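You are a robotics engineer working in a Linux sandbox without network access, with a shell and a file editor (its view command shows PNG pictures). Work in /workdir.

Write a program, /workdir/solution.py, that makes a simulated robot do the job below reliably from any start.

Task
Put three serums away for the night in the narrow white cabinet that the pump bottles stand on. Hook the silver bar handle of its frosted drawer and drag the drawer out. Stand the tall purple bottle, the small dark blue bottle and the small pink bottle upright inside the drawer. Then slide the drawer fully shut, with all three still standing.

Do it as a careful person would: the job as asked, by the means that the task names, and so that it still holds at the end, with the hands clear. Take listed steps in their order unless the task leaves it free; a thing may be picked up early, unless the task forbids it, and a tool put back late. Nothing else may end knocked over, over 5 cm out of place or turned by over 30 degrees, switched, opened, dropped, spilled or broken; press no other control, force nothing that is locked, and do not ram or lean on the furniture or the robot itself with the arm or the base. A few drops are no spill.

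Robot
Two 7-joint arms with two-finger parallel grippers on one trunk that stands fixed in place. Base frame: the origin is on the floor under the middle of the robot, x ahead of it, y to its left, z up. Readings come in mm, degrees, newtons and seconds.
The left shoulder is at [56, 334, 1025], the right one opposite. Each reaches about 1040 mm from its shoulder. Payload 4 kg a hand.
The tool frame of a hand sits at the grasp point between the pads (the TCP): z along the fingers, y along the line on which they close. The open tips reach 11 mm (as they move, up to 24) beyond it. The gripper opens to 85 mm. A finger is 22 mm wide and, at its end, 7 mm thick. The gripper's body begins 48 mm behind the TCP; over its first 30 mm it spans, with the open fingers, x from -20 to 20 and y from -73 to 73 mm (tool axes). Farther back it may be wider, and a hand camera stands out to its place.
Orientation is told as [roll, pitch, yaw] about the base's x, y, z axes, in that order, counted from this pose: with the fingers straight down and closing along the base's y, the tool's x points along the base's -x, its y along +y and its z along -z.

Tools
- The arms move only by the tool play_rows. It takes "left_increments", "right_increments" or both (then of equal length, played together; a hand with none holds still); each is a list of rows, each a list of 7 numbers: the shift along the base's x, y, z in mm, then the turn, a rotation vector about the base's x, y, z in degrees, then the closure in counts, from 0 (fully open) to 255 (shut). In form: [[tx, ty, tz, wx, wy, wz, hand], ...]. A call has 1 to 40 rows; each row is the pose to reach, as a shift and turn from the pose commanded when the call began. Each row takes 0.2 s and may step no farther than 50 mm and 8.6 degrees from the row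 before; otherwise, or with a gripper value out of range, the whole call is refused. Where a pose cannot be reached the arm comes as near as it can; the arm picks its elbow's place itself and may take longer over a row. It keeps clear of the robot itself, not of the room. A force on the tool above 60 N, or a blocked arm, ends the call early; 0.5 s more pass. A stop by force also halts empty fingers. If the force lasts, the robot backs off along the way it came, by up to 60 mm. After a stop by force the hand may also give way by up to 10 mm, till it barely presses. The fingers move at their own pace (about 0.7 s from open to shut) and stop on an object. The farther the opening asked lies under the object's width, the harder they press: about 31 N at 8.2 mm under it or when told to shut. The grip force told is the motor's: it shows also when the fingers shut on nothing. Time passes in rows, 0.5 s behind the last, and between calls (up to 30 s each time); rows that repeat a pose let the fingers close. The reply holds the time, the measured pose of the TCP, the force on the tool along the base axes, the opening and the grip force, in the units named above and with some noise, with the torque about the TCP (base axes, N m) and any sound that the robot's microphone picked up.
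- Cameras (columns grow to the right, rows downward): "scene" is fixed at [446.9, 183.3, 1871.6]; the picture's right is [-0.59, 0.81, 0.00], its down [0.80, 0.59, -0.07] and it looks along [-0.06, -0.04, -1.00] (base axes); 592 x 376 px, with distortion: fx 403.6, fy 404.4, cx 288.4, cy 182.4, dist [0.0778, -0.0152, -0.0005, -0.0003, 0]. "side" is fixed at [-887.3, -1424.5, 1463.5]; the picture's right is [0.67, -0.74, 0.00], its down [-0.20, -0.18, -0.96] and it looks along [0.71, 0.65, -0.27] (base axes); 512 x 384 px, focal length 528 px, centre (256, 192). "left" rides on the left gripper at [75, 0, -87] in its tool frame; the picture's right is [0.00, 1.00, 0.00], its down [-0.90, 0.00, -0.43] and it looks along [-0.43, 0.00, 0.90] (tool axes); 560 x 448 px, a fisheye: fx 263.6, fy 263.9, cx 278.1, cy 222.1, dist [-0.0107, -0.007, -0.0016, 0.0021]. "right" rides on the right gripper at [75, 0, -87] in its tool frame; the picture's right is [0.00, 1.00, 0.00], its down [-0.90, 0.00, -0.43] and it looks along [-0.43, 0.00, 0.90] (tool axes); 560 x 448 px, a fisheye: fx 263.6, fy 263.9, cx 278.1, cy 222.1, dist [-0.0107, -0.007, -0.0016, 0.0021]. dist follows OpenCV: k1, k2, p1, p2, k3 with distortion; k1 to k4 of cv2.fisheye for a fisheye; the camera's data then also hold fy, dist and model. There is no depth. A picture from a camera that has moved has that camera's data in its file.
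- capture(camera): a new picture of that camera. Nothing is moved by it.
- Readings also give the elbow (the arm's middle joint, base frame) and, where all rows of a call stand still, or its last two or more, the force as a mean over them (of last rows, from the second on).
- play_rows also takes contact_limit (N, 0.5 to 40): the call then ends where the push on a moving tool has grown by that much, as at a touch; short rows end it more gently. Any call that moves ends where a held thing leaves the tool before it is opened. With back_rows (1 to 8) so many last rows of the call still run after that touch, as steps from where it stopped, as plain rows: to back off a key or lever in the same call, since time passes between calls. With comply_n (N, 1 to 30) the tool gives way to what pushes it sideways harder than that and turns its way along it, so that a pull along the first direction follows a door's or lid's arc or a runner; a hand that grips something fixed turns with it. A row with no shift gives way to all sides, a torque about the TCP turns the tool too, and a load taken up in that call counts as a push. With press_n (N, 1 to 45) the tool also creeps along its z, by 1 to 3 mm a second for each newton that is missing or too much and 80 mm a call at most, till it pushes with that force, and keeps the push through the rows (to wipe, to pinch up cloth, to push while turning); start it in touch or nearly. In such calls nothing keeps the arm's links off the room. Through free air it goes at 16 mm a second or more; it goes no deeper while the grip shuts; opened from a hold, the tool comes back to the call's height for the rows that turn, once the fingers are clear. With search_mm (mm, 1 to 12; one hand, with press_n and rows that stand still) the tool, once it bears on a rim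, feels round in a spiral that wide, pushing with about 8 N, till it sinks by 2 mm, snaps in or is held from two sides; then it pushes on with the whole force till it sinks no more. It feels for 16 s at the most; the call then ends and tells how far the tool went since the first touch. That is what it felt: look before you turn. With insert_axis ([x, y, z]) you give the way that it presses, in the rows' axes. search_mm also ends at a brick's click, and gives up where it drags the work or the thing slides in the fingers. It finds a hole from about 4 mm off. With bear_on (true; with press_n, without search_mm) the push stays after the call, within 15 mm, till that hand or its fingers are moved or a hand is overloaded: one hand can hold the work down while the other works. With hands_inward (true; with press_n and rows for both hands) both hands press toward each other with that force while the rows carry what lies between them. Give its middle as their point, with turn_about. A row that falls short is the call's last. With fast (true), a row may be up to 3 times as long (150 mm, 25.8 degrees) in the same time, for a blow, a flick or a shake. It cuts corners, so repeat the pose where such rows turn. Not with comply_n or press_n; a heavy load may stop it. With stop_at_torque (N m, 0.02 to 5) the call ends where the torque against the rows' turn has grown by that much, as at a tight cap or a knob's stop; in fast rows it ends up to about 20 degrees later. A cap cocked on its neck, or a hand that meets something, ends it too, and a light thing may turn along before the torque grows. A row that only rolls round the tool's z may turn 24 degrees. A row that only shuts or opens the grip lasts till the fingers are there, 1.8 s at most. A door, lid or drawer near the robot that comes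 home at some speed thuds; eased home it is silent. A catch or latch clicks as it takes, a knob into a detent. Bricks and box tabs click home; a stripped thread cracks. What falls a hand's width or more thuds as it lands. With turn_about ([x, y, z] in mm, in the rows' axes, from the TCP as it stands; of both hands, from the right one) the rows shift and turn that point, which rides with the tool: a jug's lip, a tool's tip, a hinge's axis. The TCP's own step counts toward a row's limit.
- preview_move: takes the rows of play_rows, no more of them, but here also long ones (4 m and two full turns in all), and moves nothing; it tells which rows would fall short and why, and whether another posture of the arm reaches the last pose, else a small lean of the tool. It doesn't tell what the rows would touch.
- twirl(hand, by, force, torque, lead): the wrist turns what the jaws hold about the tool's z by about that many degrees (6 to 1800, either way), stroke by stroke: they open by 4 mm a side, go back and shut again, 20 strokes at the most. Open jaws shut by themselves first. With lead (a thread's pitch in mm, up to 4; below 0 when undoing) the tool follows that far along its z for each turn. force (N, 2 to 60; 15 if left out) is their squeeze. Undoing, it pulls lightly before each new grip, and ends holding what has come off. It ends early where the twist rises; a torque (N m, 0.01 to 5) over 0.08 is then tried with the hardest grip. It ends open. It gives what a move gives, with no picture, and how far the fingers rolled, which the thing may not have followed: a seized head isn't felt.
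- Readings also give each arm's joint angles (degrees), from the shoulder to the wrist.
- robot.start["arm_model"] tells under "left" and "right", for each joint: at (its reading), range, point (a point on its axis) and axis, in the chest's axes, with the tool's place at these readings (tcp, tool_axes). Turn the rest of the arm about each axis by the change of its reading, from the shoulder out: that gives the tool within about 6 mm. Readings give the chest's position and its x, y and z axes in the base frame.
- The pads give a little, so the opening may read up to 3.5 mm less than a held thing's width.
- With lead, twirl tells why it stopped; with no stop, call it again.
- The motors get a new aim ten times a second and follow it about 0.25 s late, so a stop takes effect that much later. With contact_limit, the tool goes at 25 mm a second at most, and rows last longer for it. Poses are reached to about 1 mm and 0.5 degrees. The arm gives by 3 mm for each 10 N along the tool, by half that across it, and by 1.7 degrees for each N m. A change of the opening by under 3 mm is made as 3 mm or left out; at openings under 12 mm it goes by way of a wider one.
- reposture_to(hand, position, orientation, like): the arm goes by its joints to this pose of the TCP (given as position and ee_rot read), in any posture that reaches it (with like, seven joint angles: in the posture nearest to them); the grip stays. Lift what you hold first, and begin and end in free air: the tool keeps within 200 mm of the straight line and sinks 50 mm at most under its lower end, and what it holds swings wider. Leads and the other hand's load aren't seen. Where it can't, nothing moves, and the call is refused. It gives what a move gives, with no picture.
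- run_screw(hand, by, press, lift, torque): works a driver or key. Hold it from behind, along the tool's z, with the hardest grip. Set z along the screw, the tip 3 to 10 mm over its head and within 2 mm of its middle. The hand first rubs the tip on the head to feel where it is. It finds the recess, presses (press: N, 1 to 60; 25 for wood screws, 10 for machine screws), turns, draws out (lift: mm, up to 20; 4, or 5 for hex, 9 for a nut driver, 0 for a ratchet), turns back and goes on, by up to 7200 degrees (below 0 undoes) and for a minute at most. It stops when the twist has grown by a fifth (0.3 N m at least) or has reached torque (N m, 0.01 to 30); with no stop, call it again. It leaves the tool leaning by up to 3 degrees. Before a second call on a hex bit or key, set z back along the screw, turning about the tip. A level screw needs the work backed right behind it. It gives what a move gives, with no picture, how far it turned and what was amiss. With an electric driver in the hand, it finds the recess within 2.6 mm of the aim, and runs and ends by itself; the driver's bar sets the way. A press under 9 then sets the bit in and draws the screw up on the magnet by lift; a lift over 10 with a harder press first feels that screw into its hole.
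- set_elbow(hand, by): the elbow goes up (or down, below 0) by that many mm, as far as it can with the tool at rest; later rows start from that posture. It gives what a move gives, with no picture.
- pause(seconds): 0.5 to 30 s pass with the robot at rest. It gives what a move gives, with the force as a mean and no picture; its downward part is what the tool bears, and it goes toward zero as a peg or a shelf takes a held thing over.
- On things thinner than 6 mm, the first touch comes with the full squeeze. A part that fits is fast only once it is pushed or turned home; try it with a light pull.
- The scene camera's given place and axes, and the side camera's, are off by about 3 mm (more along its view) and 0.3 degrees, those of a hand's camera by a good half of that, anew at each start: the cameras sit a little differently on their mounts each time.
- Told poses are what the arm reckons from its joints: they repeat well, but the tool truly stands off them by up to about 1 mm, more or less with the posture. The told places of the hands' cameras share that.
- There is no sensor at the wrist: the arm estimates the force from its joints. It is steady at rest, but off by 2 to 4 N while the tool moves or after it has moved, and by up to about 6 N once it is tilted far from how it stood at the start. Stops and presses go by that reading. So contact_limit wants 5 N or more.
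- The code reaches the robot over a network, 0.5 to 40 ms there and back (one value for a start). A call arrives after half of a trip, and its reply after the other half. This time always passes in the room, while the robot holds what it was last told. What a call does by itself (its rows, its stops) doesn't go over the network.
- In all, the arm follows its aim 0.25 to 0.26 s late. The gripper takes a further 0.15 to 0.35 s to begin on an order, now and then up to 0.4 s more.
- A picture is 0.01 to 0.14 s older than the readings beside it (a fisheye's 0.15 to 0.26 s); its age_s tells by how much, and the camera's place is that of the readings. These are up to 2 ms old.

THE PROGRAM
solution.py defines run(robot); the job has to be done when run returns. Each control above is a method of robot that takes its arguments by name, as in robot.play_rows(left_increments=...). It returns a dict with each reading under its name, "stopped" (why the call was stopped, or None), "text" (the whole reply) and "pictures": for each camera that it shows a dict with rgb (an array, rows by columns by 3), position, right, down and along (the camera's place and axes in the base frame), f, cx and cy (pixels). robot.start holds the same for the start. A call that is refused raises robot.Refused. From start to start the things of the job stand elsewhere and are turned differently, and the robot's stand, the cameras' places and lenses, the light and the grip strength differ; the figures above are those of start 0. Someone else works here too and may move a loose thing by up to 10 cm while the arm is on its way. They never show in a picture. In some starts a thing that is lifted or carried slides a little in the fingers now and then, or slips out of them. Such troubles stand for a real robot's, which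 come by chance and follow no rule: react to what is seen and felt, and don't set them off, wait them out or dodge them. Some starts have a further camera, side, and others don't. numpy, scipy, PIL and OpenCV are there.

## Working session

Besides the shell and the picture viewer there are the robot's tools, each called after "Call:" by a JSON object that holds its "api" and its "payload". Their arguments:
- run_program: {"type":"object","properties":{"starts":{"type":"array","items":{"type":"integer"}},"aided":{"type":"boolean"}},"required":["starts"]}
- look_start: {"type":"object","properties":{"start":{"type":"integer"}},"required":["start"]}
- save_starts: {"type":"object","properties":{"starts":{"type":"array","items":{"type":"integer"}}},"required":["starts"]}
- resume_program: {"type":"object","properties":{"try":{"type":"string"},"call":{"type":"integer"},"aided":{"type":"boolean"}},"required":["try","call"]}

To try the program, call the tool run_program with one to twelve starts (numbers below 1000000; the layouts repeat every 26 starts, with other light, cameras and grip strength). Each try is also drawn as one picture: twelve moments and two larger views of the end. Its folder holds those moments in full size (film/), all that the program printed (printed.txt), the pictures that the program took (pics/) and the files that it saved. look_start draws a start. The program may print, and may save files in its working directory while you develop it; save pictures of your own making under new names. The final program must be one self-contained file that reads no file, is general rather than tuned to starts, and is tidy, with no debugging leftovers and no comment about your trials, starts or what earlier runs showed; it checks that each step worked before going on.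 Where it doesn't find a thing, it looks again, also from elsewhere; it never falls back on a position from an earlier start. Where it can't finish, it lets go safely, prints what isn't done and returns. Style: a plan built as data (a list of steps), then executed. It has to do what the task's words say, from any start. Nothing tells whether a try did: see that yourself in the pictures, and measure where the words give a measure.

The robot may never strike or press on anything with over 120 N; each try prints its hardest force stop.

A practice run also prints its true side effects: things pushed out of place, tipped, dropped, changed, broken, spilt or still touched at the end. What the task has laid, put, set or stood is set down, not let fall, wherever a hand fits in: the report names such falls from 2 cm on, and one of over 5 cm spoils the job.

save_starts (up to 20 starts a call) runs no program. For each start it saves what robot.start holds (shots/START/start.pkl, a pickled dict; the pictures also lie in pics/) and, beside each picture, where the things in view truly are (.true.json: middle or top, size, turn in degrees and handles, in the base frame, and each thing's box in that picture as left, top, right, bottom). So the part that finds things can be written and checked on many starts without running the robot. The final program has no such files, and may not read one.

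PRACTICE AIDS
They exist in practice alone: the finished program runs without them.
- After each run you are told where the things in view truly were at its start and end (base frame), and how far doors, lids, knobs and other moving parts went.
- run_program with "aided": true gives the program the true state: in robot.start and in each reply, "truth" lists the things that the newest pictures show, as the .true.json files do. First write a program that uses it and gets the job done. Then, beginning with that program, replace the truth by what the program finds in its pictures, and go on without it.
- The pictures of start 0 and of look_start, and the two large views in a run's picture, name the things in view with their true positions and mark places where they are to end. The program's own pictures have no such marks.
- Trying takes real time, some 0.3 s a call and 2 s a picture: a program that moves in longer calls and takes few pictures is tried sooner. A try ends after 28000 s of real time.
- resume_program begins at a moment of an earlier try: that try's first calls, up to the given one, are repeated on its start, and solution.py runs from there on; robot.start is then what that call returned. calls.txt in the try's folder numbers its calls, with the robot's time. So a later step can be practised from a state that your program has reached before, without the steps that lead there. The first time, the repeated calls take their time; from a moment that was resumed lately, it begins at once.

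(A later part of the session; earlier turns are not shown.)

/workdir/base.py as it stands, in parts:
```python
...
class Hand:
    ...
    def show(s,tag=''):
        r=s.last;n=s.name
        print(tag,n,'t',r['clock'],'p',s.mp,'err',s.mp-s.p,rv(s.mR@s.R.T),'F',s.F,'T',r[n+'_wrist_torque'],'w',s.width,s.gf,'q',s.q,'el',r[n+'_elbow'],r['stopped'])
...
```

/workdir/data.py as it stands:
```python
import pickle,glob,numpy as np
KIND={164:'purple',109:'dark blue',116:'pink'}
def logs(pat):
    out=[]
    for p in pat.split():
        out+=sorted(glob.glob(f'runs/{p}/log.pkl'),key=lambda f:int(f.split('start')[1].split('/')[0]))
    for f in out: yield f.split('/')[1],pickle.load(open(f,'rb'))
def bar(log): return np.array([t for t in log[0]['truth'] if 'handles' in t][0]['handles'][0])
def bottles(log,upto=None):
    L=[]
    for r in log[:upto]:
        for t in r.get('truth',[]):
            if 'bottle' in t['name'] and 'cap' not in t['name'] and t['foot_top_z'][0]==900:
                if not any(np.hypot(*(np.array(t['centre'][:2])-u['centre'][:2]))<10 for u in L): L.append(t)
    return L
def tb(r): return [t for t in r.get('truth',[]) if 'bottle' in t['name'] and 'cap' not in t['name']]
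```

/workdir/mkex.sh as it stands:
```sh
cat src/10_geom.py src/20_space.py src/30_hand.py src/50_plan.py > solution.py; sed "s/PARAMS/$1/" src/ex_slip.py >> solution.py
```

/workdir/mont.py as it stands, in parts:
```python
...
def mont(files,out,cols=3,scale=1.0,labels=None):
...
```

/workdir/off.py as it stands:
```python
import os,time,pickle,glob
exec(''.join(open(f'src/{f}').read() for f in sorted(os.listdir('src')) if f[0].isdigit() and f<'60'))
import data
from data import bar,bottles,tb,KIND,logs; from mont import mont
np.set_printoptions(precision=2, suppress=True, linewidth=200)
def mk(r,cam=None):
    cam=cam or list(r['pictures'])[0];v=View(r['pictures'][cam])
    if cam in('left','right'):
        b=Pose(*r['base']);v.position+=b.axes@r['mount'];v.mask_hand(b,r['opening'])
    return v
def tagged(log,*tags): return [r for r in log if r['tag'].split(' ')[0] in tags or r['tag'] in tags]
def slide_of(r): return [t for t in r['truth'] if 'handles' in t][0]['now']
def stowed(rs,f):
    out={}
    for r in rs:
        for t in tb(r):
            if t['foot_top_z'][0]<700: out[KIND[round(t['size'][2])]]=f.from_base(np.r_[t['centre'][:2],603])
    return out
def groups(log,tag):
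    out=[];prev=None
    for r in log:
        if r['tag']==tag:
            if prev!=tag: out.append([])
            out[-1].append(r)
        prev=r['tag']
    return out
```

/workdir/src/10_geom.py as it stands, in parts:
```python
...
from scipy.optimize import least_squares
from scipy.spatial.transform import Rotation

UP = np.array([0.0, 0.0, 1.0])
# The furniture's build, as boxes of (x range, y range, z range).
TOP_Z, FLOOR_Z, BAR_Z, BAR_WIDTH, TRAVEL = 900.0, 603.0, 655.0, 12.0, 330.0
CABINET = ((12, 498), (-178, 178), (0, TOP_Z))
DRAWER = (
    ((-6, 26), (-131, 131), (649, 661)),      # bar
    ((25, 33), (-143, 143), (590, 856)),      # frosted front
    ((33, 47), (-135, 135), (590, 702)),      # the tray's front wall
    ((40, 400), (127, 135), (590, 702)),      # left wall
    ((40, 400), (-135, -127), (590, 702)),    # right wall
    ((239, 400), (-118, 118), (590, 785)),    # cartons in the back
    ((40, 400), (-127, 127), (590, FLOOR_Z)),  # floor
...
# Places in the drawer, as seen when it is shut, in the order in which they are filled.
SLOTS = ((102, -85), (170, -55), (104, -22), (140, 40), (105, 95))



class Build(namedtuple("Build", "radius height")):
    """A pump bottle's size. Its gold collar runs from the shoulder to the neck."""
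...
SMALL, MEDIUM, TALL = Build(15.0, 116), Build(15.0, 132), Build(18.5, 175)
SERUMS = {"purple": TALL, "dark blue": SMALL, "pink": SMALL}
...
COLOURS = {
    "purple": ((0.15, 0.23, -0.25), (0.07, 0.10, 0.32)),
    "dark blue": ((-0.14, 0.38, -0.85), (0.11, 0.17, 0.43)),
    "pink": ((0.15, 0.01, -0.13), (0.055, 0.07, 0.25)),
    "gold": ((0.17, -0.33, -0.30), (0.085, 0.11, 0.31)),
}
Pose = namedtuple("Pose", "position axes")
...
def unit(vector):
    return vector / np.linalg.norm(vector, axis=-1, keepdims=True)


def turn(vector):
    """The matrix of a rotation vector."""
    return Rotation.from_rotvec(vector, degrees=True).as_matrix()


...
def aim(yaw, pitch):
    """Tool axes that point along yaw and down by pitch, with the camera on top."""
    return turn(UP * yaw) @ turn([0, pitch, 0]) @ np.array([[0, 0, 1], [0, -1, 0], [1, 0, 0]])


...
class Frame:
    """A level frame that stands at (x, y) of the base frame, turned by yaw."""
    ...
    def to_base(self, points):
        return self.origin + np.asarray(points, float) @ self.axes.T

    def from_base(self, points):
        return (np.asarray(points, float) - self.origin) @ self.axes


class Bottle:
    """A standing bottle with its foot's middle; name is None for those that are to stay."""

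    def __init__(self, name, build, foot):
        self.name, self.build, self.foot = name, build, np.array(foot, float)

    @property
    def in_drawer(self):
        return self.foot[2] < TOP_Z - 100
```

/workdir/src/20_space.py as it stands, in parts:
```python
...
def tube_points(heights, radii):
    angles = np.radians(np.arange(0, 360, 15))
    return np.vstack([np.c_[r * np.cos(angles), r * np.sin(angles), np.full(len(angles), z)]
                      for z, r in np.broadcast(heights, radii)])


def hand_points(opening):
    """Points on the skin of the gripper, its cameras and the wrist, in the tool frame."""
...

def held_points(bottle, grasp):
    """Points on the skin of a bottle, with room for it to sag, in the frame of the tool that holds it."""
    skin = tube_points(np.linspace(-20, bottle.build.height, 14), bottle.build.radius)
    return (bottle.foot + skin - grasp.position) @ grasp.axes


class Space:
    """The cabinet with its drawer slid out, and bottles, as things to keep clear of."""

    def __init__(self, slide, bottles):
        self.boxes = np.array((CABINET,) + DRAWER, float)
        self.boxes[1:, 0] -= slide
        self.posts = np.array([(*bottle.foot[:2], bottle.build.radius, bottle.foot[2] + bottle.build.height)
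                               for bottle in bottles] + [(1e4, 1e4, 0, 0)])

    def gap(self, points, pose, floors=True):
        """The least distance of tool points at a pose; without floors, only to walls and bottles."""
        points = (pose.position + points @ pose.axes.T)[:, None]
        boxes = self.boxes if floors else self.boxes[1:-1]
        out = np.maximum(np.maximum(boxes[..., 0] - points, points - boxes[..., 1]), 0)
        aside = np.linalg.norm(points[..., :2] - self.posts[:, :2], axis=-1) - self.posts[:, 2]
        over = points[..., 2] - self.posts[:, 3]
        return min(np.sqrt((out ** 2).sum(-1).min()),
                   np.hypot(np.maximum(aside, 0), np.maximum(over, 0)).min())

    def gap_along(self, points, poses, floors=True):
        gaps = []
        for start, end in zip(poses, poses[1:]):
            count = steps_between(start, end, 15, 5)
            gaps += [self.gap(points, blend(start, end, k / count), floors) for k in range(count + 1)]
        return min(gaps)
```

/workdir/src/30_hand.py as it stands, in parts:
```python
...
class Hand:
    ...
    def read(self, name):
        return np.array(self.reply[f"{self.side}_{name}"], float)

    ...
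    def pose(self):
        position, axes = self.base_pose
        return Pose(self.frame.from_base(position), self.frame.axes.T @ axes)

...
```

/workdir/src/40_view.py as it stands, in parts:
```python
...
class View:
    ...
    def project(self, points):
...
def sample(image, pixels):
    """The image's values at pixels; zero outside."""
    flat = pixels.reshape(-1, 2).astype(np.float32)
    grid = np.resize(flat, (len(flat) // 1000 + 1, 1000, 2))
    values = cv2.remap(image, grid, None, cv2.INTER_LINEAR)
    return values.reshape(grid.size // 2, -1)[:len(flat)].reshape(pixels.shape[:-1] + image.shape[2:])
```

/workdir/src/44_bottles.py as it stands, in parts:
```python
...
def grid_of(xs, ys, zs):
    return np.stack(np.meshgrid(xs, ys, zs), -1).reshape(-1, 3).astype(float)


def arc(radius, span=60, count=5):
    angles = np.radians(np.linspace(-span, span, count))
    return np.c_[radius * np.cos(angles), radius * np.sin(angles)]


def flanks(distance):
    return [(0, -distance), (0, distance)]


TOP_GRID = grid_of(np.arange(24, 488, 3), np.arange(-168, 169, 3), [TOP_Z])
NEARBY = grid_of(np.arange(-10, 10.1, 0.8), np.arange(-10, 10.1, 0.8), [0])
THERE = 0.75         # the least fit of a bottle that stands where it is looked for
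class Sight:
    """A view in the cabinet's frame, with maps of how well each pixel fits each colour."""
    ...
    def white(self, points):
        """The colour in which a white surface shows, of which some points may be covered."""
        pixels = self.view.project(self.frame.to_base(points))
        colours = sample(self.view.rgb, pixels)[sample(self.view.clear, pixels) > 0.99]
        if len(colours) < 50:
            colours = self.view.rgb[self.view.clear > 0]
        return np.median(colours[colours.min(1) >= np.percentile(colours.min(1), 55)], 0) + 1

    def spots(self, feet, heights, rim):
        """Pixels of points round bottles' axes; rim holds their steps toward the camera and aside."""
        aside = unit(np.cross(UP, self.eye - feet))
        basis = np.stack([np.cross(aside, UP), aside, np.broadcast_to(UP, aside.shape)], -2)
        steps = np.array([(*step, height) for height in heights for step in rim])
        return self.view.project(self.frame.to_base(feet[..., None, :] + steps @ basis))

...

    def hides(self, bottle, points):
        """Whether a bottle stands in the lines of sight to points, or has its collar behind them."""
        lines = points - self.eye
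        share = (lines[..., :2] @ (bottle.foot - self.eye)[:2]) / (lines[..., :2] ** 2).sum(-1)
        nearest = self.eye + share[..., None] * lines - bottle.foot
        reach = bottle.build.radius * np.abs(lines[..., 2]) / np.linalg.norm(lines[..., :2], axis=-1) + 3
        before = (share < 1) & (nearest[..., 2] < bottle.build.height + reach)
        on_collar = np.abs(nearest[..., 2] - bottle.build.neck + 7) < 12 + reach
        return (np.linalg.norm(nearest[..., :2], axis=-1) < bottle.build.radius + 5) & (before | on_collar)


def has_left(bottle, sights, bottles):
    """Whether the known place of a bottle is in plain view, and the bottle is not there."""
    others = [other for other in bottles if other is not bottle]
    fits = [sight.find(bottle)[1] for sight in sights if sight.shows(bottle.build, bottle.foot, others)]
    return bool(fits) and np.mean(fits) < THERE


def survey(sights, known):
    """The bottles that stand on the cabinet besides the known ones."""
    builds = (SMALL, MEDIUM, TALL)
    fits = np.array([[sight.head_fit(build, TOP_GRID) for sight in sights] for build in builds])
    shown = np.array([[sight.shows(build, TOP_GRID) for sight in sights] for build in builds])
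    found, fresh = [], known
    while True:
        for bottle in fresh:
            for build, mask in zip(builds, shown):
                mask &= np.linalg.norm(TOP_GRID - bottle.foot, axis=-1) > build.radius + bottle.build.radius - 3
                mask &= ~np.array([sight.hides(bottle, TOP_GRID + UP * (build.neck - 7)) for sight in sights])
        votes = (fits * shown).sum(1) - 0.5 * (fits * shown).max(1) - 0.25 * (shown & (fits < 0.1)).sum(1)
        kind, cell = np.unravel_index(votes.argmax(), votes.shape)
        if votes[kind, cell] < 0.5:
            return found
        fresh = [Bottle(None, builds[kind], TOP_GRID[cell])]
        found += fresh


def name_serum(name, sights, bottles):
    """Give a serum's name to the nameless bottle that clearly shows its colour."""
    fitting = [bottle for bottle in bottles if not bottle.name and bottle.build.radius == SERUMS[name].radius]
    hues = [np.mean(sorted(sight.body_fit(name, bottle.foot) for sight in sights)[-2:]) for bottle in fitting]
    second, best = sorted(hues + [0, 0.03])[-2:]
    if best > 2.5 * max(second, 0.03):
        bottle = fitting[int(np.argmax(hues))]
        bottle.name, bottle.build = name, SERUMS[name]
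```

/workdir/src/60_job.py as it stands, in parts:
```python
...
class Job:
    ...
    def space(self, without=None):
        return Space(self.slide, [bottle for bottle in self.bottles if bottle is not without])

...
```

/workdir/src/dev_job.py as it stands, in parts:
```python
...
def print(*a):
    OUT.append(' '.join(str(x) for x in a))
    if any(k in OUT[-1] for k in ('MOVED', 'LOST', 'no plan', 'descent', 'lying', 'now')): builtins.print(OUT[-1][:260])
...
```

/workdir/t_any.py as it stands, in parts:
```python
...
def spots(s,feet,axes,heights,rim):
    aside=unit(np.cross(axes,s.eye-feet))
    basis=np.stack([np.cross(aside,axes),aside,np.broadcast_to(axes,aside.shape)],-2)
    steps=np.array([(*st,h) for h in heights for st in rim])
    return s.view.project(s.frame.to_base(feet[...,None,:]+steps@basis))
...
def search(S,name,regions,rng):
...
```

View /workdir/tmp/m.png

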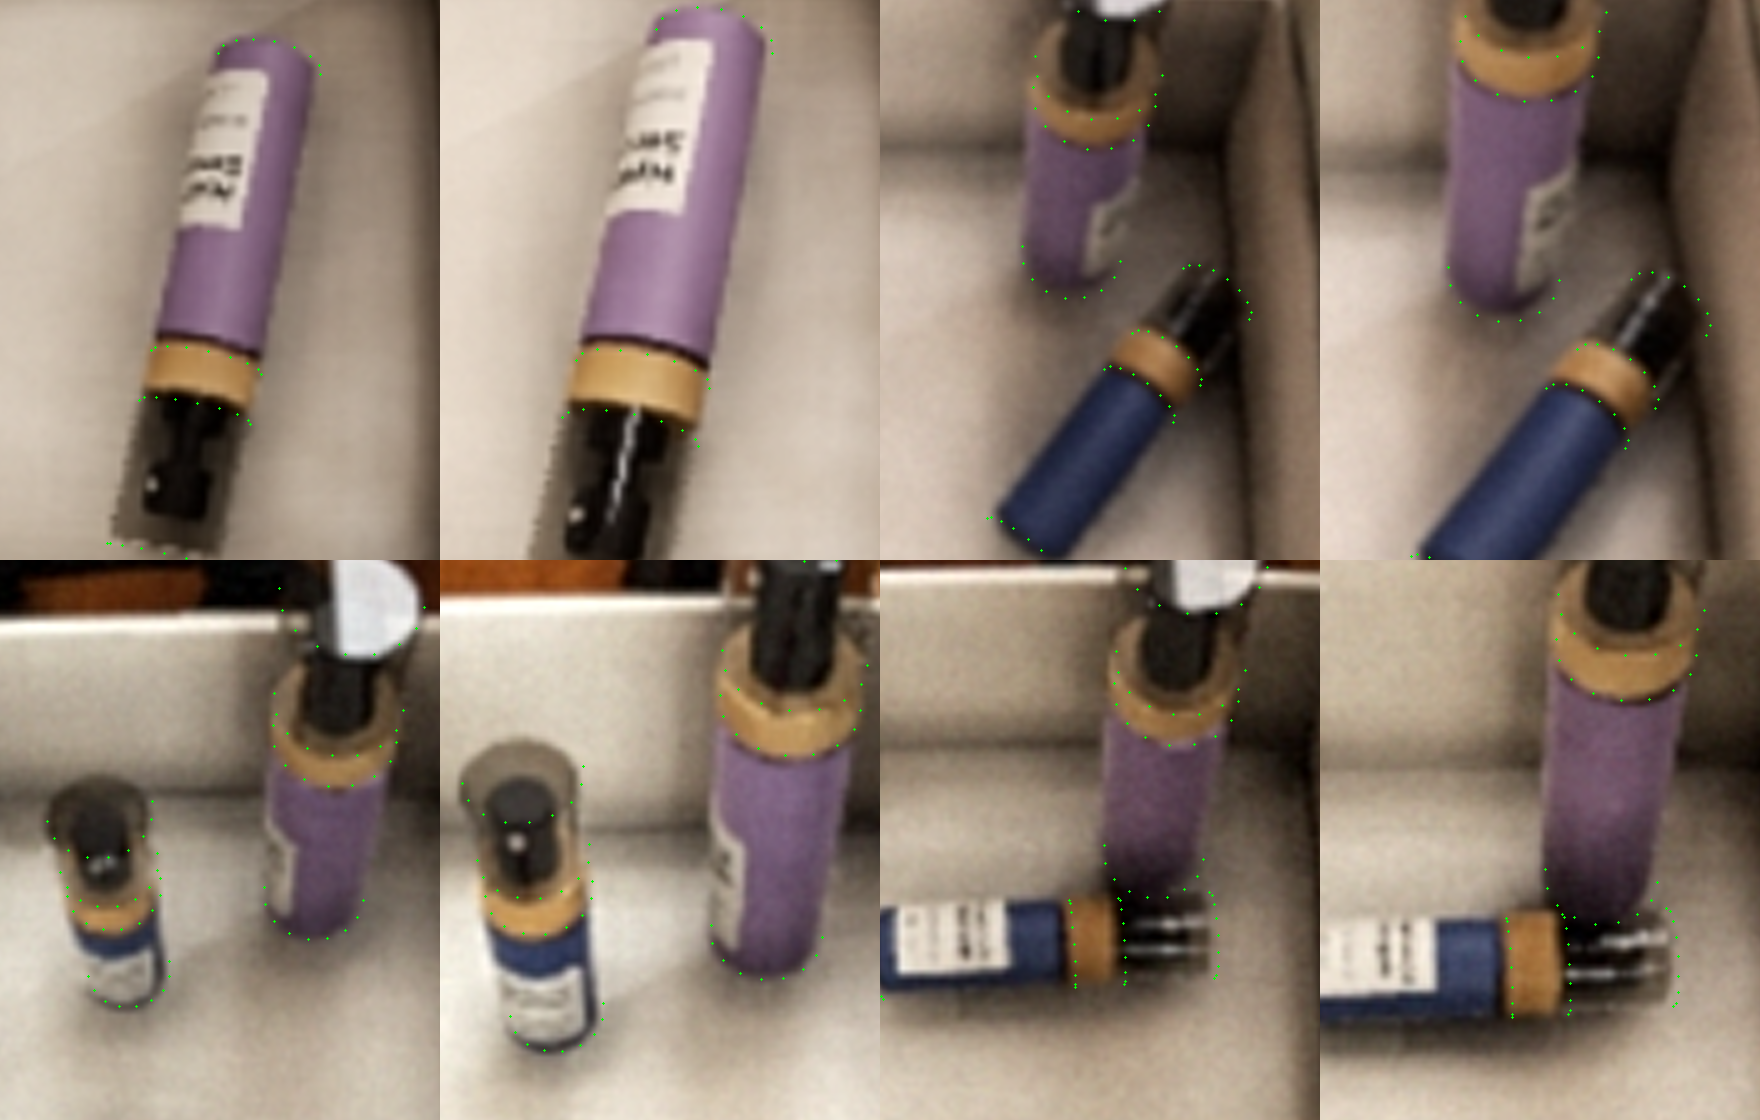

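```bash
cd /workdir && cat > t_feas.py <<'E'
from t_any import *
def tilt_of(axis):
    c=np.cross(UP,axis);n=np.linalg.norm(c)
    return turn(c/max(n,1e-9)*np.degrees(np.arctan2(n,axis[2])))
def cyl_gap(P,cyl):
    g=1e9
    for foot,ax,b in cyl:
        al=(P-foot)@ax;asd=np.linalg.norm(P-foot-al[:,None]*ax,axis=1)-b.radius
        g=min(g,np.hypot(np.maximum(asd,0),np.maximum(np.maximum(al-b.height,-al),0)).min())
    return g
def grasps(sh,space,foot,ax,b,others,play=6):
    skin=hand_points(2*(b.radius+play));T=tilt_of(ax);out=[]
    for h in np.array([0.2,0.33,0.46,0.6,0.8])*b.height:
        for pitch in range(-50,231,10):
            if 60<pitch<120: continue
            for yaw in range(0,360,10):
                A=T@aim(yaw,pitch)
                if A[2,2]>-0.3: continue
                p=Pose(foot+ax*h-(10 if ax[2]<0.5 else 6)*A[:,2],A)
                if np.linalg.norm(p.position-309.5*A[:,2]-sh)>715: continue
                P=p.position+skin@A.T
                if P[:,2].min()<604: continue
                if cyl_gap(P,[(foot,ax,b)])<4: continue
                g=min(space.gap(skin,p,False),cyl_gap(P,others))
                if g>2: out.append((g,h,pitch,yaw))
    return np.array(out).reshape(-1,4)
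def summary(G):
    f=lambda m:'%4.0f'%G[m,0].max() if m.any() else '   -'
    return ' '.join([f((G[:,2]>=20)&(G[:,2]<=50)),f((G[:,2]>=0)&(G[:,2]<=50)),f(G[:,2]>-999)])
for name,log in logs('019*'):
    g=groups(log,'drawer_tour')[-1]
    f=Frame(*g[0]['frame']);sl=slide_of(g[0])
    floor=grid_of(np.arange(62,225,6)-sl,np.arange(-112,113,6),[FLOOR_Z])
    S=[Sight(mk(r),f,floor) for r in g]
    T={KIND[round(t['size'][2])]:t for r in g for t in tb(r) if t['foot_top_z'][0]<850}
    n=open(f'runs/{name}/printed.txt').read().split('drop ')[1].split(' [')[0]
    foot,ax,F,p=search(S,n,[((50-sl,260-sl),(-125,125),603,12000),((220-sl,340-sl),(-125,125),783,6000)],np.random.default_rng(0))
    if T[n]['tilt']==0: ax=UP;foot=f.from_base(np.r_[T[n]['centre'][:2],603])
    if T[n]['tilt']==90: ax=unit(ax*[1,1,0]);foot[2]=603+SERUMS[n].radius
    others=[(f.from_base(np.r_[t['centre'][:2],603]),UP,SERUMS[k]) for k,t in T.items() if k!=n]
    row=[]
    for sh in ([56,334,1025],[56,-334,1025]):
        row.append(summary(grasps(f.from_base(sh),Space(sl,[]),foot,ax,SERUMS[n],others)))
    print(name[9:],n,(foot+[sl,0,0]).round(),ax,'L:',row[0],' R:',row[1])
E
time python t_feas.py
```

```text
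0 purple [210.  -3. 603.] [0. 0. 1.] L:   10   10   11  R:   10   10   11
1 dark blue [ 85. -31. 607.] [-0.2   0.18  0.96] L:    3    3    4  R:    3    3    4
2 purple [322.  22. 786.] [-0.1   0.16  0.98] L:  121  121  121  R:  121  121  121
3 purple [ 76. -85. 603.] [0. 0. 1.] L:    8    8    9  R:    8    8   16
4 purple [ 90. -40. 622.] [ 0.97 -0.26  0.  ] L:    -    -    -  R:    -   14   14
5 pink [174.  14. 618.] [-0.46  0.89  0.  ] L:    -   10   10  R:    -   10   10
7 pink [293. -21. 785.] [0.13 0.08 0.99] L:   75   75   75  R:   74   74   74
8 pink [101. -20. 609.] [-0.42 -0.04  0.91] L:   12   12   12  R:   12   12   12
10 dark blue [204. -35. 618.] [-0.99 -0.12  0.  ] L:    -    -    -  R:    -    -    -
11 dark blue [138. -55. 618.] [ 0.86 -0.51  0.  ] L:    -    -    -  R:    -    -    -
17 dark blue [121.  33. 618.] [-0.56 -0.83  0.  ] L:    -    -    -  R:    -    -    -
18 purple [111. -67. 622.] [0.19 0.98 0.  ] L:   11   14   21  R:   11   14   21
real	0m18.657s
user	0m18.437s
sys	0m0.595s
```

```bash
cd /workdir && cat > t_any2.py <<'E'
import t_any
from t_any import *
cases=[]
for name,log in logs('019*'):
    g=groups(log,'drawer_tour')[-1]
    f=Frame(*g[0]['frame']);sl=slide_of(g[0])
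    floor=grid_of(np.arange(62,225,6)-sl,np.arange(-112,113,6),[FLOOR_Z])
    T={KIND[round(t['size'][2])]:t for r in g for t in tb(r) if t['foot_top_z'][0]<850}
    cases.append((name,f,sl,floor,[mk(r) for r in g],T))
# tones along true standing bottles
acc={}
for name,f,sl,floor,V,T in cases:
    for v in V:
        s=Sight(v,f,floor)
        level=np.log(ndimage.gaussian_filter(v.rgb,(0.5,0.5,0))/s.white(floor)+0.08)
        tone=np.stack([level[...,0]-level[...,1],level[...,2]-level[...,1],level.mean(-1)],-1).astype(np.float32)
        for n,t in T.items():
            if t['tilt']==0:
                b=SERUMS[n];foot=f.from_base(np.r_[t['centre'][:2],603])
                for k,h in (('foot',6),('low',14),('high',b.shoulder-10)):
                    acc.setdefault((n,k),[]).append(sample(tone,spots(s,foot,UP,[h],arc(b.radius,40,3))))
                acc.setdefault(('gold',n),[]).append(sample(tone,spots(s,foot,UP,[b.neck-9],arc(b.radius,40,3))))
        acc.setdefault(('floor',''),[]).append(sample(tone,s.view.project(f.to_base(floor))))
for k,a in sorted(acc.items()):
    a=np.vstack(a);print(k,np.percentile(a,15,0),np.median(a,0),np.percentile(a,85,0))
print(COLOURS)
E
python t_any2.py
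```

```text
('dark blue', 'foot') [ 0.01 -0.03 -0.86] [ 0.02 -0.   -0.56] [ 0.04  0.03 -0.39]
('dark blue', 'high') [-0.12  0.13 -1.09] [-0.04  0.23 -0.99] [ 0.01  0.33 -0.8 ]
('dark blue', 'low') [-0.01 -0.03 -0.95] [ 0.01  0.01 -0.42] [ 0.02  0.09 -0.23]
('floor', '') [-0.   -0.04 -0.47] [ 0.01 -0.01 -0.01] [0.06 0.01 0.09]
('gold', 'dark blue') [ 0.14 -0.38 -0.59] [ 0.18 -0.25 -0.45] [ 0.21 -0.16 -0.34]
('gold', 'pink') [ 0.14 -0.15 -0.44] [ 0.21 -0.04 -0.31] [ 0.24  0.01 -0.07]
('gold', 'purple') [ 0.16 -0.36 -0.78] [ 0.2  -0.25 -0.57] [ 0.24 -0.08 -0.39]
('pink', 'foot') [ 0.05 -0.06 -0.39] [ 0.07 -0.04 -0.33] [ 0.08 -0.02 -0.29]
('pink', 'high') [ 0.16  0.01 -0.32] [ 0.18  0.04 -0.22] [ 0.23  0.07 -0.13]
('pink', 'low') [ 0.09 -0.05 -0.5 ] [ 0.12 -0.02 -0.42] [ 0.18  0.   -0.37]
('purple', 'foot') [ 0.07 -0.02 -1.17] [ 0.11  0.04 -0.92] [ 0.16  0.1  -0.69]
('purple', 'high') [ 0.14  0.19 -0.77] [ 0.17  0.24 -0.63] [ 0.19  0.27 -0.52]
('purple', 'low') [ 0.07  0.   -1.19] [ 0.12  0.08 -0.93] [ 0.17  0.19 -0.58]
{'purple': ((0.15, 0.23, -0.25), (0.07, 0.1, 0.32)), 'dark blue': ((-0.14, 0.38, -0.85), (0.11, 0.17, 0.43)), 'pink': ((0.15, 0.01, -0.13), (0.055, 0.07, 0.25)), 'gold': ((0.17, -0.33, -0.3), (0.085, 0.11, 0.31))}
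```

```bash
cd /workdir && cat > t_any2.py <<'E'
import t_any
from t_any import *
cases=[]
for name,log in logs('019*'):
    g=groups(log,'drawer_tour')[-1]
    f=Frame(*g[0]['frame']);sl=slide_of(g[0])
    floor=grid_of(np.arange(62,225,6)-sl,np.arange(-112,113,6),[FLOOR_Z])
    T={KIND[round(t['size'][2])]:t for r in g for t in tb(r) if t['foot_top_z'][0]<850}
    cases.append((name,f,sl,floor,[mk(r) for r in g],T))
W=Sight.white
def run(label,shade,sc,views=(0,1,2,3)):
    Sight.white=lambda s,p:W(s,p)*shade
    t_any.score=sc;E=[];TE=[];FF=[];TL=[]
    for name,f,sl,floor,V,T in cases:
        S=[Sight(V[i],f,floor) for i in views]
        for n,t in T.items():
            foot,ax,F,p=search(S,n,[((50-sl,260-sl),(-125,125),603,5000),((220-sl,340-sl),(-125,125),783,2500)],np.random.default_rng(0))
            E.append(np.linalg.norm(foot+ax*t['size'][2]/2-f.from_base(t['centre'])));e=np.degrees(np.arccos(ax[2]))-t['tilt'];FF.append(F)
            (TE if t['tilt']==0 else TL).append(e)
    print(label,'pos mean %.1f max %.1f'%(np.mean(E),max(E)),'upright tilt mean %.1f max %.1f'%(np.mean(TE),max(TE)),'others',np.round(TL).astype(int),'F min %.2f'%min(FF),flush=True)
base=t_any.score
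def parts2(s,name,feet,axes):
    b=SERUMS[name];r=b.radius
    sh=lambda c,h,rim: sample(s.maps[c],spots(s,feet,axes,h,rim)).mean(-1)
    collar=sh('gold',[b.neck-14,b.neck-3],arc(r))-(sh('gold',[b.neck-7],flanks(r+4))+sh('gold',[b.shoulder-3],arc(r,30,3)))/2
    hs=np.linspace(4,b.shoulder-4,7)
    body=sh(name,hs,arc(r))-sh(name,hs,flanks(r+4))
    pump=sh('black',[b.neck+4,b.pump-9,b.pump-1],flanks(0.35*r))
    hs=np.linspace(5,b.height-3,8)
    L=lambda h,rim: sample(s.light,spots(s,feet,axes,h,rim))
    edge=np.clip(4*(L(hs,flanks(r+2))-L(hs,flanks(r-2))),-1,1).mean(-1)
    end=np.clip(4*(L([0],arc(r+2.5,70,7))-L([2],arc(r-1,70,7))),-1,1).mean(-1)
    return np.stack([collar,body,pump,edge,end],-1)
def mk_sc(we,wn):
    def sc(S,name,feet,axes):
        p=np.maximum(np.mean([parts2(s,name,feet,axes) for s in S],0),0)
        return ((p[:,0]+0.02)*(p[:,1]+0.01)*(p[:,2]+0.15))**(1/3)*(1+we*p[:,3]+wn*p[:,4]),p
    return sc
import sys
k=int(sys.argv[1])
[lambda:run('base',1,base),lambda:run('shade .7',.7,base),lambda:run('p2',.7,mk_sc(0,0)),lambda:run('edge',.7,mk_sc(1,0)),lambda:run('edge+end',.7,mk_sc(1,.5)),lambda:run('edge2',.7,mk_sc(2.5,0)),lambda:run('edge 3v',.7,mk_sc(1,0),(0,1,3)),lambda:run('edge noshade',1,mk_sc(1,0))][k]()
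E
nproc; for k in 0 1 2 3 4 5 6 7; do OMP_NUM_THREADS=1 python t_any2.py $k & done; wait
```

```text
2
base pos mean 4.8 max 10.9 upright tilt mean 7.1 max 12.4 others [-10  -5   0  -2  -7   2  -3  -2   0   0] F min 0.31
shade .7 pos mean 12.7 max 176.7 upright tilt mean 7.0 max 10.1 others [-10  15  -2 -64  -1   4  -2 -10   0   0] F min 0.22
edge 3v pos mean 8.4 max 53.2 upright tilt mean 9.7 max 14.3 others [ -6  11  -3 -66   0   3   0   0   0   0] F min 0.28
edge noshade pos mean 6.0 max 18.5 upright tilt mean 9.2 max 18.1 others [-6 10 -2 -1 -5  2  0  0  0  0] F min 0.29
edge2 pos mean 14.5 max 130.2 upright tilt mean 11.5 max 21.8 others [-17  12  -3 -86  -2 -15   0  -3   0   0] F min 0.38
edge pos mean 13.1 max 177.2 upright tilt mean 8.6 max 15.5 others [ -6   1  -2 -65  -1   4   0  -2   0   0] F min 0.21
edge+end pos mean 11.1 max 169.7 upright tilt mean 2.3 max 17.9 others [  1   1  -5 -66   0   6   0 -13   0   0] F min 0.23
p2 pos mean 5.6 max 16.5 upright tilt mean 8.6 max 15.5 others [-10  15  -1   0  -1   3   0  -3   0   0] F min 0.26
```

```bash
cd /workdir && sed -i 's/603,5000/603,12000/; s/783,2500/783,5000/' t_any2.py && sed -i '$d' t_any2.py && cat >> t_any2.py <<'E'
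[lambda:run('end.5',1,mk_sc(0,.5)),lambda:run('end1',1,mk_sc(0,1)),lambda:run('edge.5 end.5',1,mk_sc(.5,.5)),lambda:run('edge1 end.5 .85',.85,mk_sc(1,.5))][k]()
E
for k in 0 1 2 3; do OMP_NUM_THREADS=1 python t_any2.py $k & done; wait
```

```text
end1 pos mean 3.8 max 10.7 upright tilt mean 1.4 max 5.1 others [  1  -2  -4   0   6   6  -1 -11  -4  -2] F min 0.40
end.5 pos mean 4.1 max 10.6 upright tilt mean 3.4 max 13.1 others [  1  16  -4   0  -4   6   0 -11  -2   0] F min 0.32
edge.5 end.5 pos mean 3.9 max 10.6 upright tilt mean 1.9 max 13.3 others [  2  -2  -5  -1  -6   6   0 -11  -1   0] F min 0.32
edge1 end.5 .85 pos mean 3.6 max 11.3 upright tilt mean 1.3 max 5.2 others [  2   1  -4   0  -2   5   0 -12  -1   0] F min 0.39
```

```bash
cd /workdir && python - <<'E'
import re
def sub(path,old,new,cnt=1):
    s=open(path).read(); assert s.count(old)>=1,(path,old); open(path,'w').write(s.replace(old,new,cnt))
g='src/10_geom.py'
s=open(g).read()
s=s[:s.index('class Bottle:')]+'''class Bottle:
    """A bottle, by the middle of its foot and its axis; both may be arrays of many guesses.

    Its name is None if it is not one of the three serums.
    """

    def __init__(self, name, build, foot, axis=UP):
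        self.name, self.build, self.foot, self.axis = name, build, np.array(foot, float), axis

    def at(self, foot, axis=UP):
        return Bottle(self.name, self.build, foot, axis)

    def stands_on(self, level):
        return self.axis[2] > 0.999 and abs(self.foot[2] - level) < 1

    @property
    def collar(self):
        return self.foot + (self.build.neck - 7) * self.axis

    @property
    def axes(self):
        """The least turn that tips an upright bottle to this one."""
        hinge = np.cross(UP, self.axis)
        return turn(np.degrees(np.arccos(self.axis[2])) * hinge / (np.linalg.norm(hinge) + 1e-9))
'''
s=s.replace('''TOP_Z, FLOOR_Z, BAR_Z, BAR_WIDTH, TRAVEL = 900.0, 603.0, 655.0, 12.0, 330.0
''','''TOP_Z, CARTONS_Z, FLOOR_Z = 900.0, 783.0, 603.0
BAR_Z, BAR_WIDTH, TRAVEL = 655.0, 12.0, 330.0
''').replace('(590, 785)),    # cartons','(590, CARTONS_Z)),  # cartons').replace('(105, 95))\n\n\n\n','(105, 95))\n\n\n')
open(g,'w').write(s)

p='src/20_space.py'
s=open(p).read()
s=s[:s.index('def held_points')]+'''def held_points(bottle, grasp):
    """Points on the skin of a bottle, with room for it to sag, in the frame of the tool that holds it."""
    skin = tube_points(np.linspace(-20, bottle.build.height, 14), bottle.build.radius)
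    return (bottle.foot + skin @ bottle.axes.T - grasp.position) @ grasp.axes


def bottle_gap(points, bottles):
    """The least distance between points and bottles."""
    if not bottles:
        return np.inf
    feet, axes, builds = (np.array([getattr(bottle, part) for bottle in bottles])
                          for part in ("foot", "axis", "build"))
    radii, heights = builds.T
    along = points @ axes.T - (feet * axes).sum(-1)
    aside = np.sqrt(np.maximum(cdist(points, feet, "sqeuclidean") - along ** 2, 0)) - radii
    beyond = np.maximum(-along, along - heights)
    return np.hypot(np.maximum(aside, 0), np.maximum(beyond, 0)).min()


class Space:
    """The cabinet with its drawer slid out, and bottles, as things to keep clear of."""

    def __init__(self, slide, bottles):
        self.boxes, self.bottles = np.array((CABINET,) + DRAWER, float), bottles
        self.boxes[1:, 0] -= slide

    def gap(self, points, pose, floors=True):
        """The least distance of tool points at a pose; without floors, only to walls and bottles."""
        points = pose.position + points @ pose.axes.T
        boxes = self.boxes if floors else self.boxes[1:-1]
        out = np.maximum(np.maximum(boxes[..., 0] - points[:, None], points[:, None] - boxes[..., 1]), 0)
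        return min(np.sqrt((out ** 2).sum(-1).min()), bottle_gap(points, self.bottles))

'''+s[s.index('    def gap_along'):]
open(p,'w').write(s)
sub(g,'from scipy.spatial.transform','from scipy.spatial.distance import cdist\nfrom scipy.spatial.transform')

p='src/44_bottles.py'
s=open(p).read()
s=s[:s.index('    def spots(')]+'''    def spots(self, bottle, heights, rim):
        """Pixels of points round a bottle's axis; rim holds their steps toward the camera and aside."""
        aside = unit(np.cross(bottle.axis, self.eye - bottle.foot))
        basis = np.stack([np.cross(aside, bottle.axis), aside, np.broadcast_to(bottle.axis, aside.shape)], -2)
        steps = np.array([(*step, height) for height in heights for step in rim])
        return self.view.project(self.frame.to_base(bottle.foot[..., None, :] + steps @ basis))

    def share(self, colour, bottle, heights, rim):
        return sample(self.maps[colour], self.spots(bottle, heights, rim)).mean(-1)

    def contrast(self, bottle, heights, inner, outer):
        """How much lighter the picture is on an outer rim than on an inner one, from -1 to 1."""
        inside, outside = (sample(self.light, self.spots(bottle, heights, rim)) for rim in (inner, outer))
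        return np.clip(4 * (outside - inside), -1, 1).mean(-1)

    def collar_fit(self, bottle):
        build, r = bottle.build, bottle.build.radius
        spill = (self.share("gold", bottle, [build.neck - 7], flanks(r + 4))
                 + self.share("gold", bottle, [build.shoulder - 3], arc(r, 30, 3))) / 2
        return np.maximum(self.share("gold", bottle, [build.neck - 10, build.neck - 3], arc(r)) - spill, 0)

    def pump_fit(self, bottle):
        build = bottle.build
        heights = [build.neck + 4, build.pump - 9, build.pump - 1]
        return self.share("black", bottle, heights, flanks(0.35 * build.radius))

    def head_fit(self, bottle):
        """How well a gold collar with a black pump on it shows."""
        return np.sqrt(self.collar_fit(bottle) * self.pump_fit(bottle))

    def body_fit(self, bottle):
        """How well the colour of a serum shows; a label may hide most of it."""
        heights, r = np.linspace(8, bottle.build.shoulder - 5, 7), bottle.build.radius
        return (self.share(bottle.name, bottle, heights, arc(r))
                - self.share(bottle.name, bottle, heights, flanks(r + 4)))

    def rim_fit(self, bottle):
        """How well the dark rims of the cap's and the pump's tops show."""
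        build = bottle.build
        step = max(0.5, 1.4 * np.linalg.norm(bottle.foot.mean(0) + build.height * UP - self.eye)
                   / self.view.focal[0])
        cap, pump = (self.contrast(bottle, [height], -arc(r - step, 110, 25), -arc(r + step, 110, 25))
                     for height, r in ((build.height, build.radius - 0.7), (build.pump, 0.535 * build.radius)))
        return 0.55 * cap + 0.45 * pump

    def outline_fit(self, bottle):
        """How well the flanks and the foot show against a light ground."""
        heights, r = np.linspace(5, bottle.build.height - 3, 8), bottle.build.radius
        return (self.contrast(bottle, heights, flanks(r - 2), flanks(r + 2))
                + self.contrast(bottle, [0], arc(r - 2.5, 70, 7), arc(r + 2.5, 70, 7))) / 2

    def find(self, bottle):
        """The foot close to the known one where a standing bottle fits best, and that fit."""
        guesses = bottle.at(bottle.foot + NEARBY)
        fits = self.head_fit(guesses) + self.rim_fit(guesses) + (self.body_fit(guesses) if bottle.name else 0)
        return np.average(guesses.foot, 0, np.maximum(fits - fits.max() + 0.15, 0)), fits.max()

    def sag(self, bottle):
        """How far a held, upright bottle hangs lower than it should; zero where that does not show clearly."""
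        toward = unit((self.eye - bottle.foot) * [1, 1, 0])
        steps = grid_of(np.arange(-6, 6.1, 0.5), np.arange(-1, 1.1, 0.5), np.arange(-8, 56, 1.5))
        fits = self.rim_fit(bottle.at(bottle.foot + steps @ np.array([toward, np.cross(UP, toward), -UP])))
        return steps[fits.argmax(), 2] if fits.max() > 0.62 else 0.0

    def shows(self, bottle, others=()):
        """Whether a bottle's head is in view: neither behind the hand nor behind other bottles."""
        build = bottle.build
        spots = self.spots(bottle, [build.shoulder, build.height], flanks(build.radius))
        shown = sample(self.view.clear, spots).min(-1) > 0.99
        for other in others:
            shown &= other is bottle or ~self.hides(other, bottle.collar)
        return shown

'''+s[s.index('    def hides('):s.index('def has_left')]+'''def has_left(bottle, sights, bottles):
    """Whether the known place of a standing bottle is in plain view, and the bottle is not there."""
    fits = [sight.find(bottle)[1] for sight in sights if sight.shows(bottle, bottles)]
    return bool(fits) and np.mean(fits) < THERE


def survey(sights, known):
    """The bottles that stand on the cabinet besides the known ones."""
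    kinds = [Bottle(None, build, TOP_GRID) for build in (SMALL, MEDIUM, TALL)]
    fits = np.array([[sight.head_fit(kind) for sight in sights] for kind in kinds])
    shown = np.array([[sight.shows(kind) for sight in sights] for kind in kinds])
    found, fresh = [], known
    while True:
        for bottle in fresh:
            for kind, mask in zip(kinds, shown):
                apart = kind.build.radius + bottle.build.radius - 3
                mask &= np.linalg.norm(TOP_GRID - bottle.foot, axis=-1) > apart
                mask &= ~np.array([sight.hides(bottle, kind.collar) for sight in sights])
        votes = (fits * shown).sum(1) - 0.5 * (fits * shown).max(1) - 0.25 * (shown & (fits < 0.1)).sum(1)
        kind, cell = np.unravel_index(votes.argmax(), votes.shape)
        if votes[kind, cell] < 0.5:
            return found
        fresh = [kinds[kind].at(TOP_GRID[cell])]
        found += fresh


def name_serum(name, sights, bottles):
    """Give a serum's name to the nameless bottle that clearly shows its colour."""
    build = SERUMS[name]
    fitting = [bottle for bottle in bottles if not bottle.name and bottle.build.radius == build.radius]
    hues = [np.mean(sorted(sight.body_fit(Bottle(name, build, bottle.foot)) for sight in sights)[-2:])
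            for bottle in fitting]
    second, best = sorted(hues + [0, 0.03])[-2:]
    if best > 2.5 * max(second, 0.03):
        bottle = fitting[int(np.argmax(hues))]
        bottle.name, bottle.build = name, build


def resting(name, guesses):
    """A serum on a level surface; a guess holds its collar's x and y, the level, and its lean along x and y."""
    build, lean = SERUMS[name], np.linalg.norm(guesses[..., 3:], axis=-1, keepdims=True)
    tilt = np.radians(np.where(lean < 9, 0, np.minimum(lean, 90)))
    flat = np.sin(tilt) * guesses[..., 3:] / (lean + 1e-9)
    step = np.concatenate([-(build.neck - 7) * flat, build.radius * np.sin(tilt)], -1)
    return Bottle(name, build, guesses[..., :3] + step, np.concatenate([flat, np.cos(tilt)], -1))


def locate(name, sights, surfaces, others):
    """A serum that stands, leans or lies on one of some surfaces, with its fit; others' collars are not its own."""
    def fit(bottle):
        collar, body, pump, outline = np.maximum(np.mean(
            [(sight.collar_fit(bottle), sight.body_fit(bottle), sight.pump_fit(bottle), sight.outline_fit(bottle))
             for sight in sights], 0), 0)
        apart = cdist(bottle.collar, [other.collar for other in others] + [-1e4 * UP]).min(-1) > 24
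        return np.cbrt((collar + 0.02) * (body + 0.01) * (pump + 0.15)) * (1 + 1.6 * outline) * apart

    chance = np.random.default_rng(0)
    guesses = np.vstack([chance.uniform((x[0], y[0], z, -100, -100), (x[1], y[1], z, 100, 100),
                                        (int(np.ptp(x) * np.ptp(y) / 5), 5)) for x, y, z in surfaces])
    guesses[::6, 3:] = 0
    for spread in (8, 6, 4, 3, 2, 1.5, 1, 0):
        fits = fit(resting(name, guesses))
        best = guesses[np.argsort(-fits)[:50]]
        guesses = np.vstack([best, np.repeat(best, 30, 0) + chance.normal(0, spread, (1500, 5)) * [1, 1, 0, 1, 1]])
    return resting(name, best[0]), fits.max()
'''
open(p,'w').write(s)
E
cat > t_loc.py <<'E'
from off import *
import sys
for name,log in logs(sys.argv[1]):
    for g in groups(log,sys.argv[2])[int(sys.argv[3]):]:
        f=Frame(*g[0]['frame']);sl=slide_of(g[0])
        floor=grid_of(np.arange(62,225,6)-sl,np.arange(-112,113,6),[FLOOR_Z])
        S=[Sight(mk(r),f,floor) for r in g]
        T={KIND[round(t['size'][2])]:t for r in g for t in tb(r) if t['foot_top_z'][0]<850}
        found=[];row=[]
        for n in sorted(SERUMS,key=lambda n:n not in T):
            b,F=locate(n,S,[((50-sl,260-sl),(-125,125),603),((220-sl,340-sl),(-125,125),783)],found)
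            if n in T:
                t=T[n];found.append(b)
                row.append('%s e%.0f t%d/%d F%.2f'%(n[:4],np.linalg.norm(b.foot+b.axis*t['size'][2]/2-f.from_base(t['centre'])),np.degrees(np.arccos(b.axis[2])),t['tilt'],F))
            else: row.append('(%s %.2f)'%(n[:4],F))
        print(name[9:],len(g),' | '.join(row),flush=True)
E
export OMP_NUM_THREADS=1; (python t_loc.py '019*' drawer_tour -1 > tmp/a.txt &  python t_loc.py '018*' check_drawer -1 > tmp/b.txt; wait); cat tmp/a.txt; echo; cat tmp/b.txt
```

```text
0 4 purp e3 t0/0 F0.85 | (dark 0.25) | (pink 0.29)
1 4 purp e5 t0/0 F0.61 | dark e4 t27/26 F0.62 | pink e4 t0/0 F0.95
2 4 purp e8 t12/15 F0.61 | (dark 0.12) | (pink 0.13)
3 4 purp e2 t0/0 F0.32 | (dark 0.19) | (pink 0.20)
4 4 purp e6 t88/90 F0.70 | (dark 0.26) | (pink 0.29)
5 4 purp e3 t0/0 F0.66 | dark e3 t0/0 F0.76 | pink e4 t86/90 F0.55
7 4 purp e3 t0/0 F0.44 | dark e3 t0/0 F0.79 | pink e10 t34/15 F0.70
8 4 purp e2 t0/0 F0.49 | dark e1 t0/0 F0.91 | pink e4 t30/23 F0.40
10 4 purp e12 t15/0 F0.54 | dark e8 t81/90 F0.85 | (pink 0.23)
11 4 purp e1 t0/0 F0.64 | dark e28 t58/90 F1.29 | (pink 0.32)
17 4 purp e1 t0/0 F0.55 | dark e1 t90/90 F1.16 | (pink 0.30)
18 4 purp e3 t87/90 F1.21 | (dark 0.26) | (pink 0.35)

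6 3 purp e2 t0/0 F0.43 | dark e2 t0/0 F0.89 | pink e3 t9/0 F0.35
9 2 purp e2 t0/0 F0.89 | dark e1 t0/0 F0.73 | (pink 0.28)
12 3 purp e1 t0/0 F0.48 | dark e1 t0/0 F0.78 | pink e1 t0/0 F0.33
13 3 purp e1 t0/0 F0.53 | dark e1 t0/0 F0.73 | pink e1 t0/0 F0.44
14 3 purp e1 t0/0 F1.31 | dark e73 t27/0 F0.28 | pink e5 t9/0 F0.39
15 3 purp e0 t0/0 F0.42 | dark e2 t0/0 F0.79 | pink e4 t9/0 F0.36
16 3 purp e1 t0/0 F0.53 | dark e2 t0/0 F0.87 | pink e4 t0/0 F0.38
23 3 purp e2 t0/0 F0.44 | dark e3 t0/0 F0.46 | pink e2 t0/0 F0.90
25 2 purp e0 t0/0 F0.78 | dark e7 t90/90 F0.36 | pink e2 t0/0 F0.87
32 3 purp e3 t0/0 F0.36 | dark e2 t0/0 F0.81 | pink e1 t0/0 F0.34
35 3 purp e3 t0/0 F0.58 | dark e2 t0/0 F0.86 | pink e2 t0/0 F0.44
38 3 purp e2 t0/0 F0.46 | dark e2 t0/0 F0.72 | pink e2 t0/0 F0.28
```

```bash
cd /workdir && cat > t_maps.py <<'E'
from off import *
ims=[]
for pat,tag,k in (('019_start18','drawer_tour',0),('018_start38','check_drawer',1),('018_start14','check_drawer',1),('019_start8','drawer_tour',0)):
  for name,log in logs(pat):
    r=groups(log,tag)[-1][k];f=Frame(*r['frame']);sl=slide_of(r)
    floor=grid_of(np.arange(62,225,6)-sl,np.arange(-112,113,6),[FLOOR_Z])
    s=Sight(mk(r),f,floor);v=s.view
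    level=np.log(ndimage.gaussian_filter(v.rgb,(0.5,0.5,0))/s.white(floor)+0.08)
    tone=np.stack([level[...,0]-level[...,1],level[...,2]-level[...,1],level.mean(-1)],-1)
    c=lambda a:np.ascontiguousarray(np.clip(a,0,255).astype(np.uint8)[120:360,190:390])
    M=s.maps
    def paint(M): return 255*(M['purple'][...,None]*[1,0,.6]+M['dark blue'][...,None]*[1,.4,0]+M['pink'][...,None]*[0,0,1]+M['gold'][...,None]*[0,1,1]+M['black'][...,None]*[0,.5,0])
    L={n:np.exp(-0.5*(((tone-np.array(m)+[0,0,.15])/(np.array(sp)*[1,1,1.4]))**2).sum(-1)) for n,(m,sp) in COLOURS.items()}
    d=np.clip(-tone[...,2],0,1.2)
    ground=np.exp(-0.5*(((tone[...,0]-0.01-0.05*d)/(0.035+0.03*d))**2+((tone[...,1]+0.01+0.05*d)/(0.04+0.04*d))**2))
    tot=sum(L.values())+ground+0.05
    P={n:L[n]/tot for n in L};P['black']=M['black']
    ims+=[c(v.rgb[:,:,::-1]),c(paint(M)),c(paint(P))]
mont(ims,'tmp/m.png',6,1.6)
E
python t_maps.py
```

```text
(no output)
```

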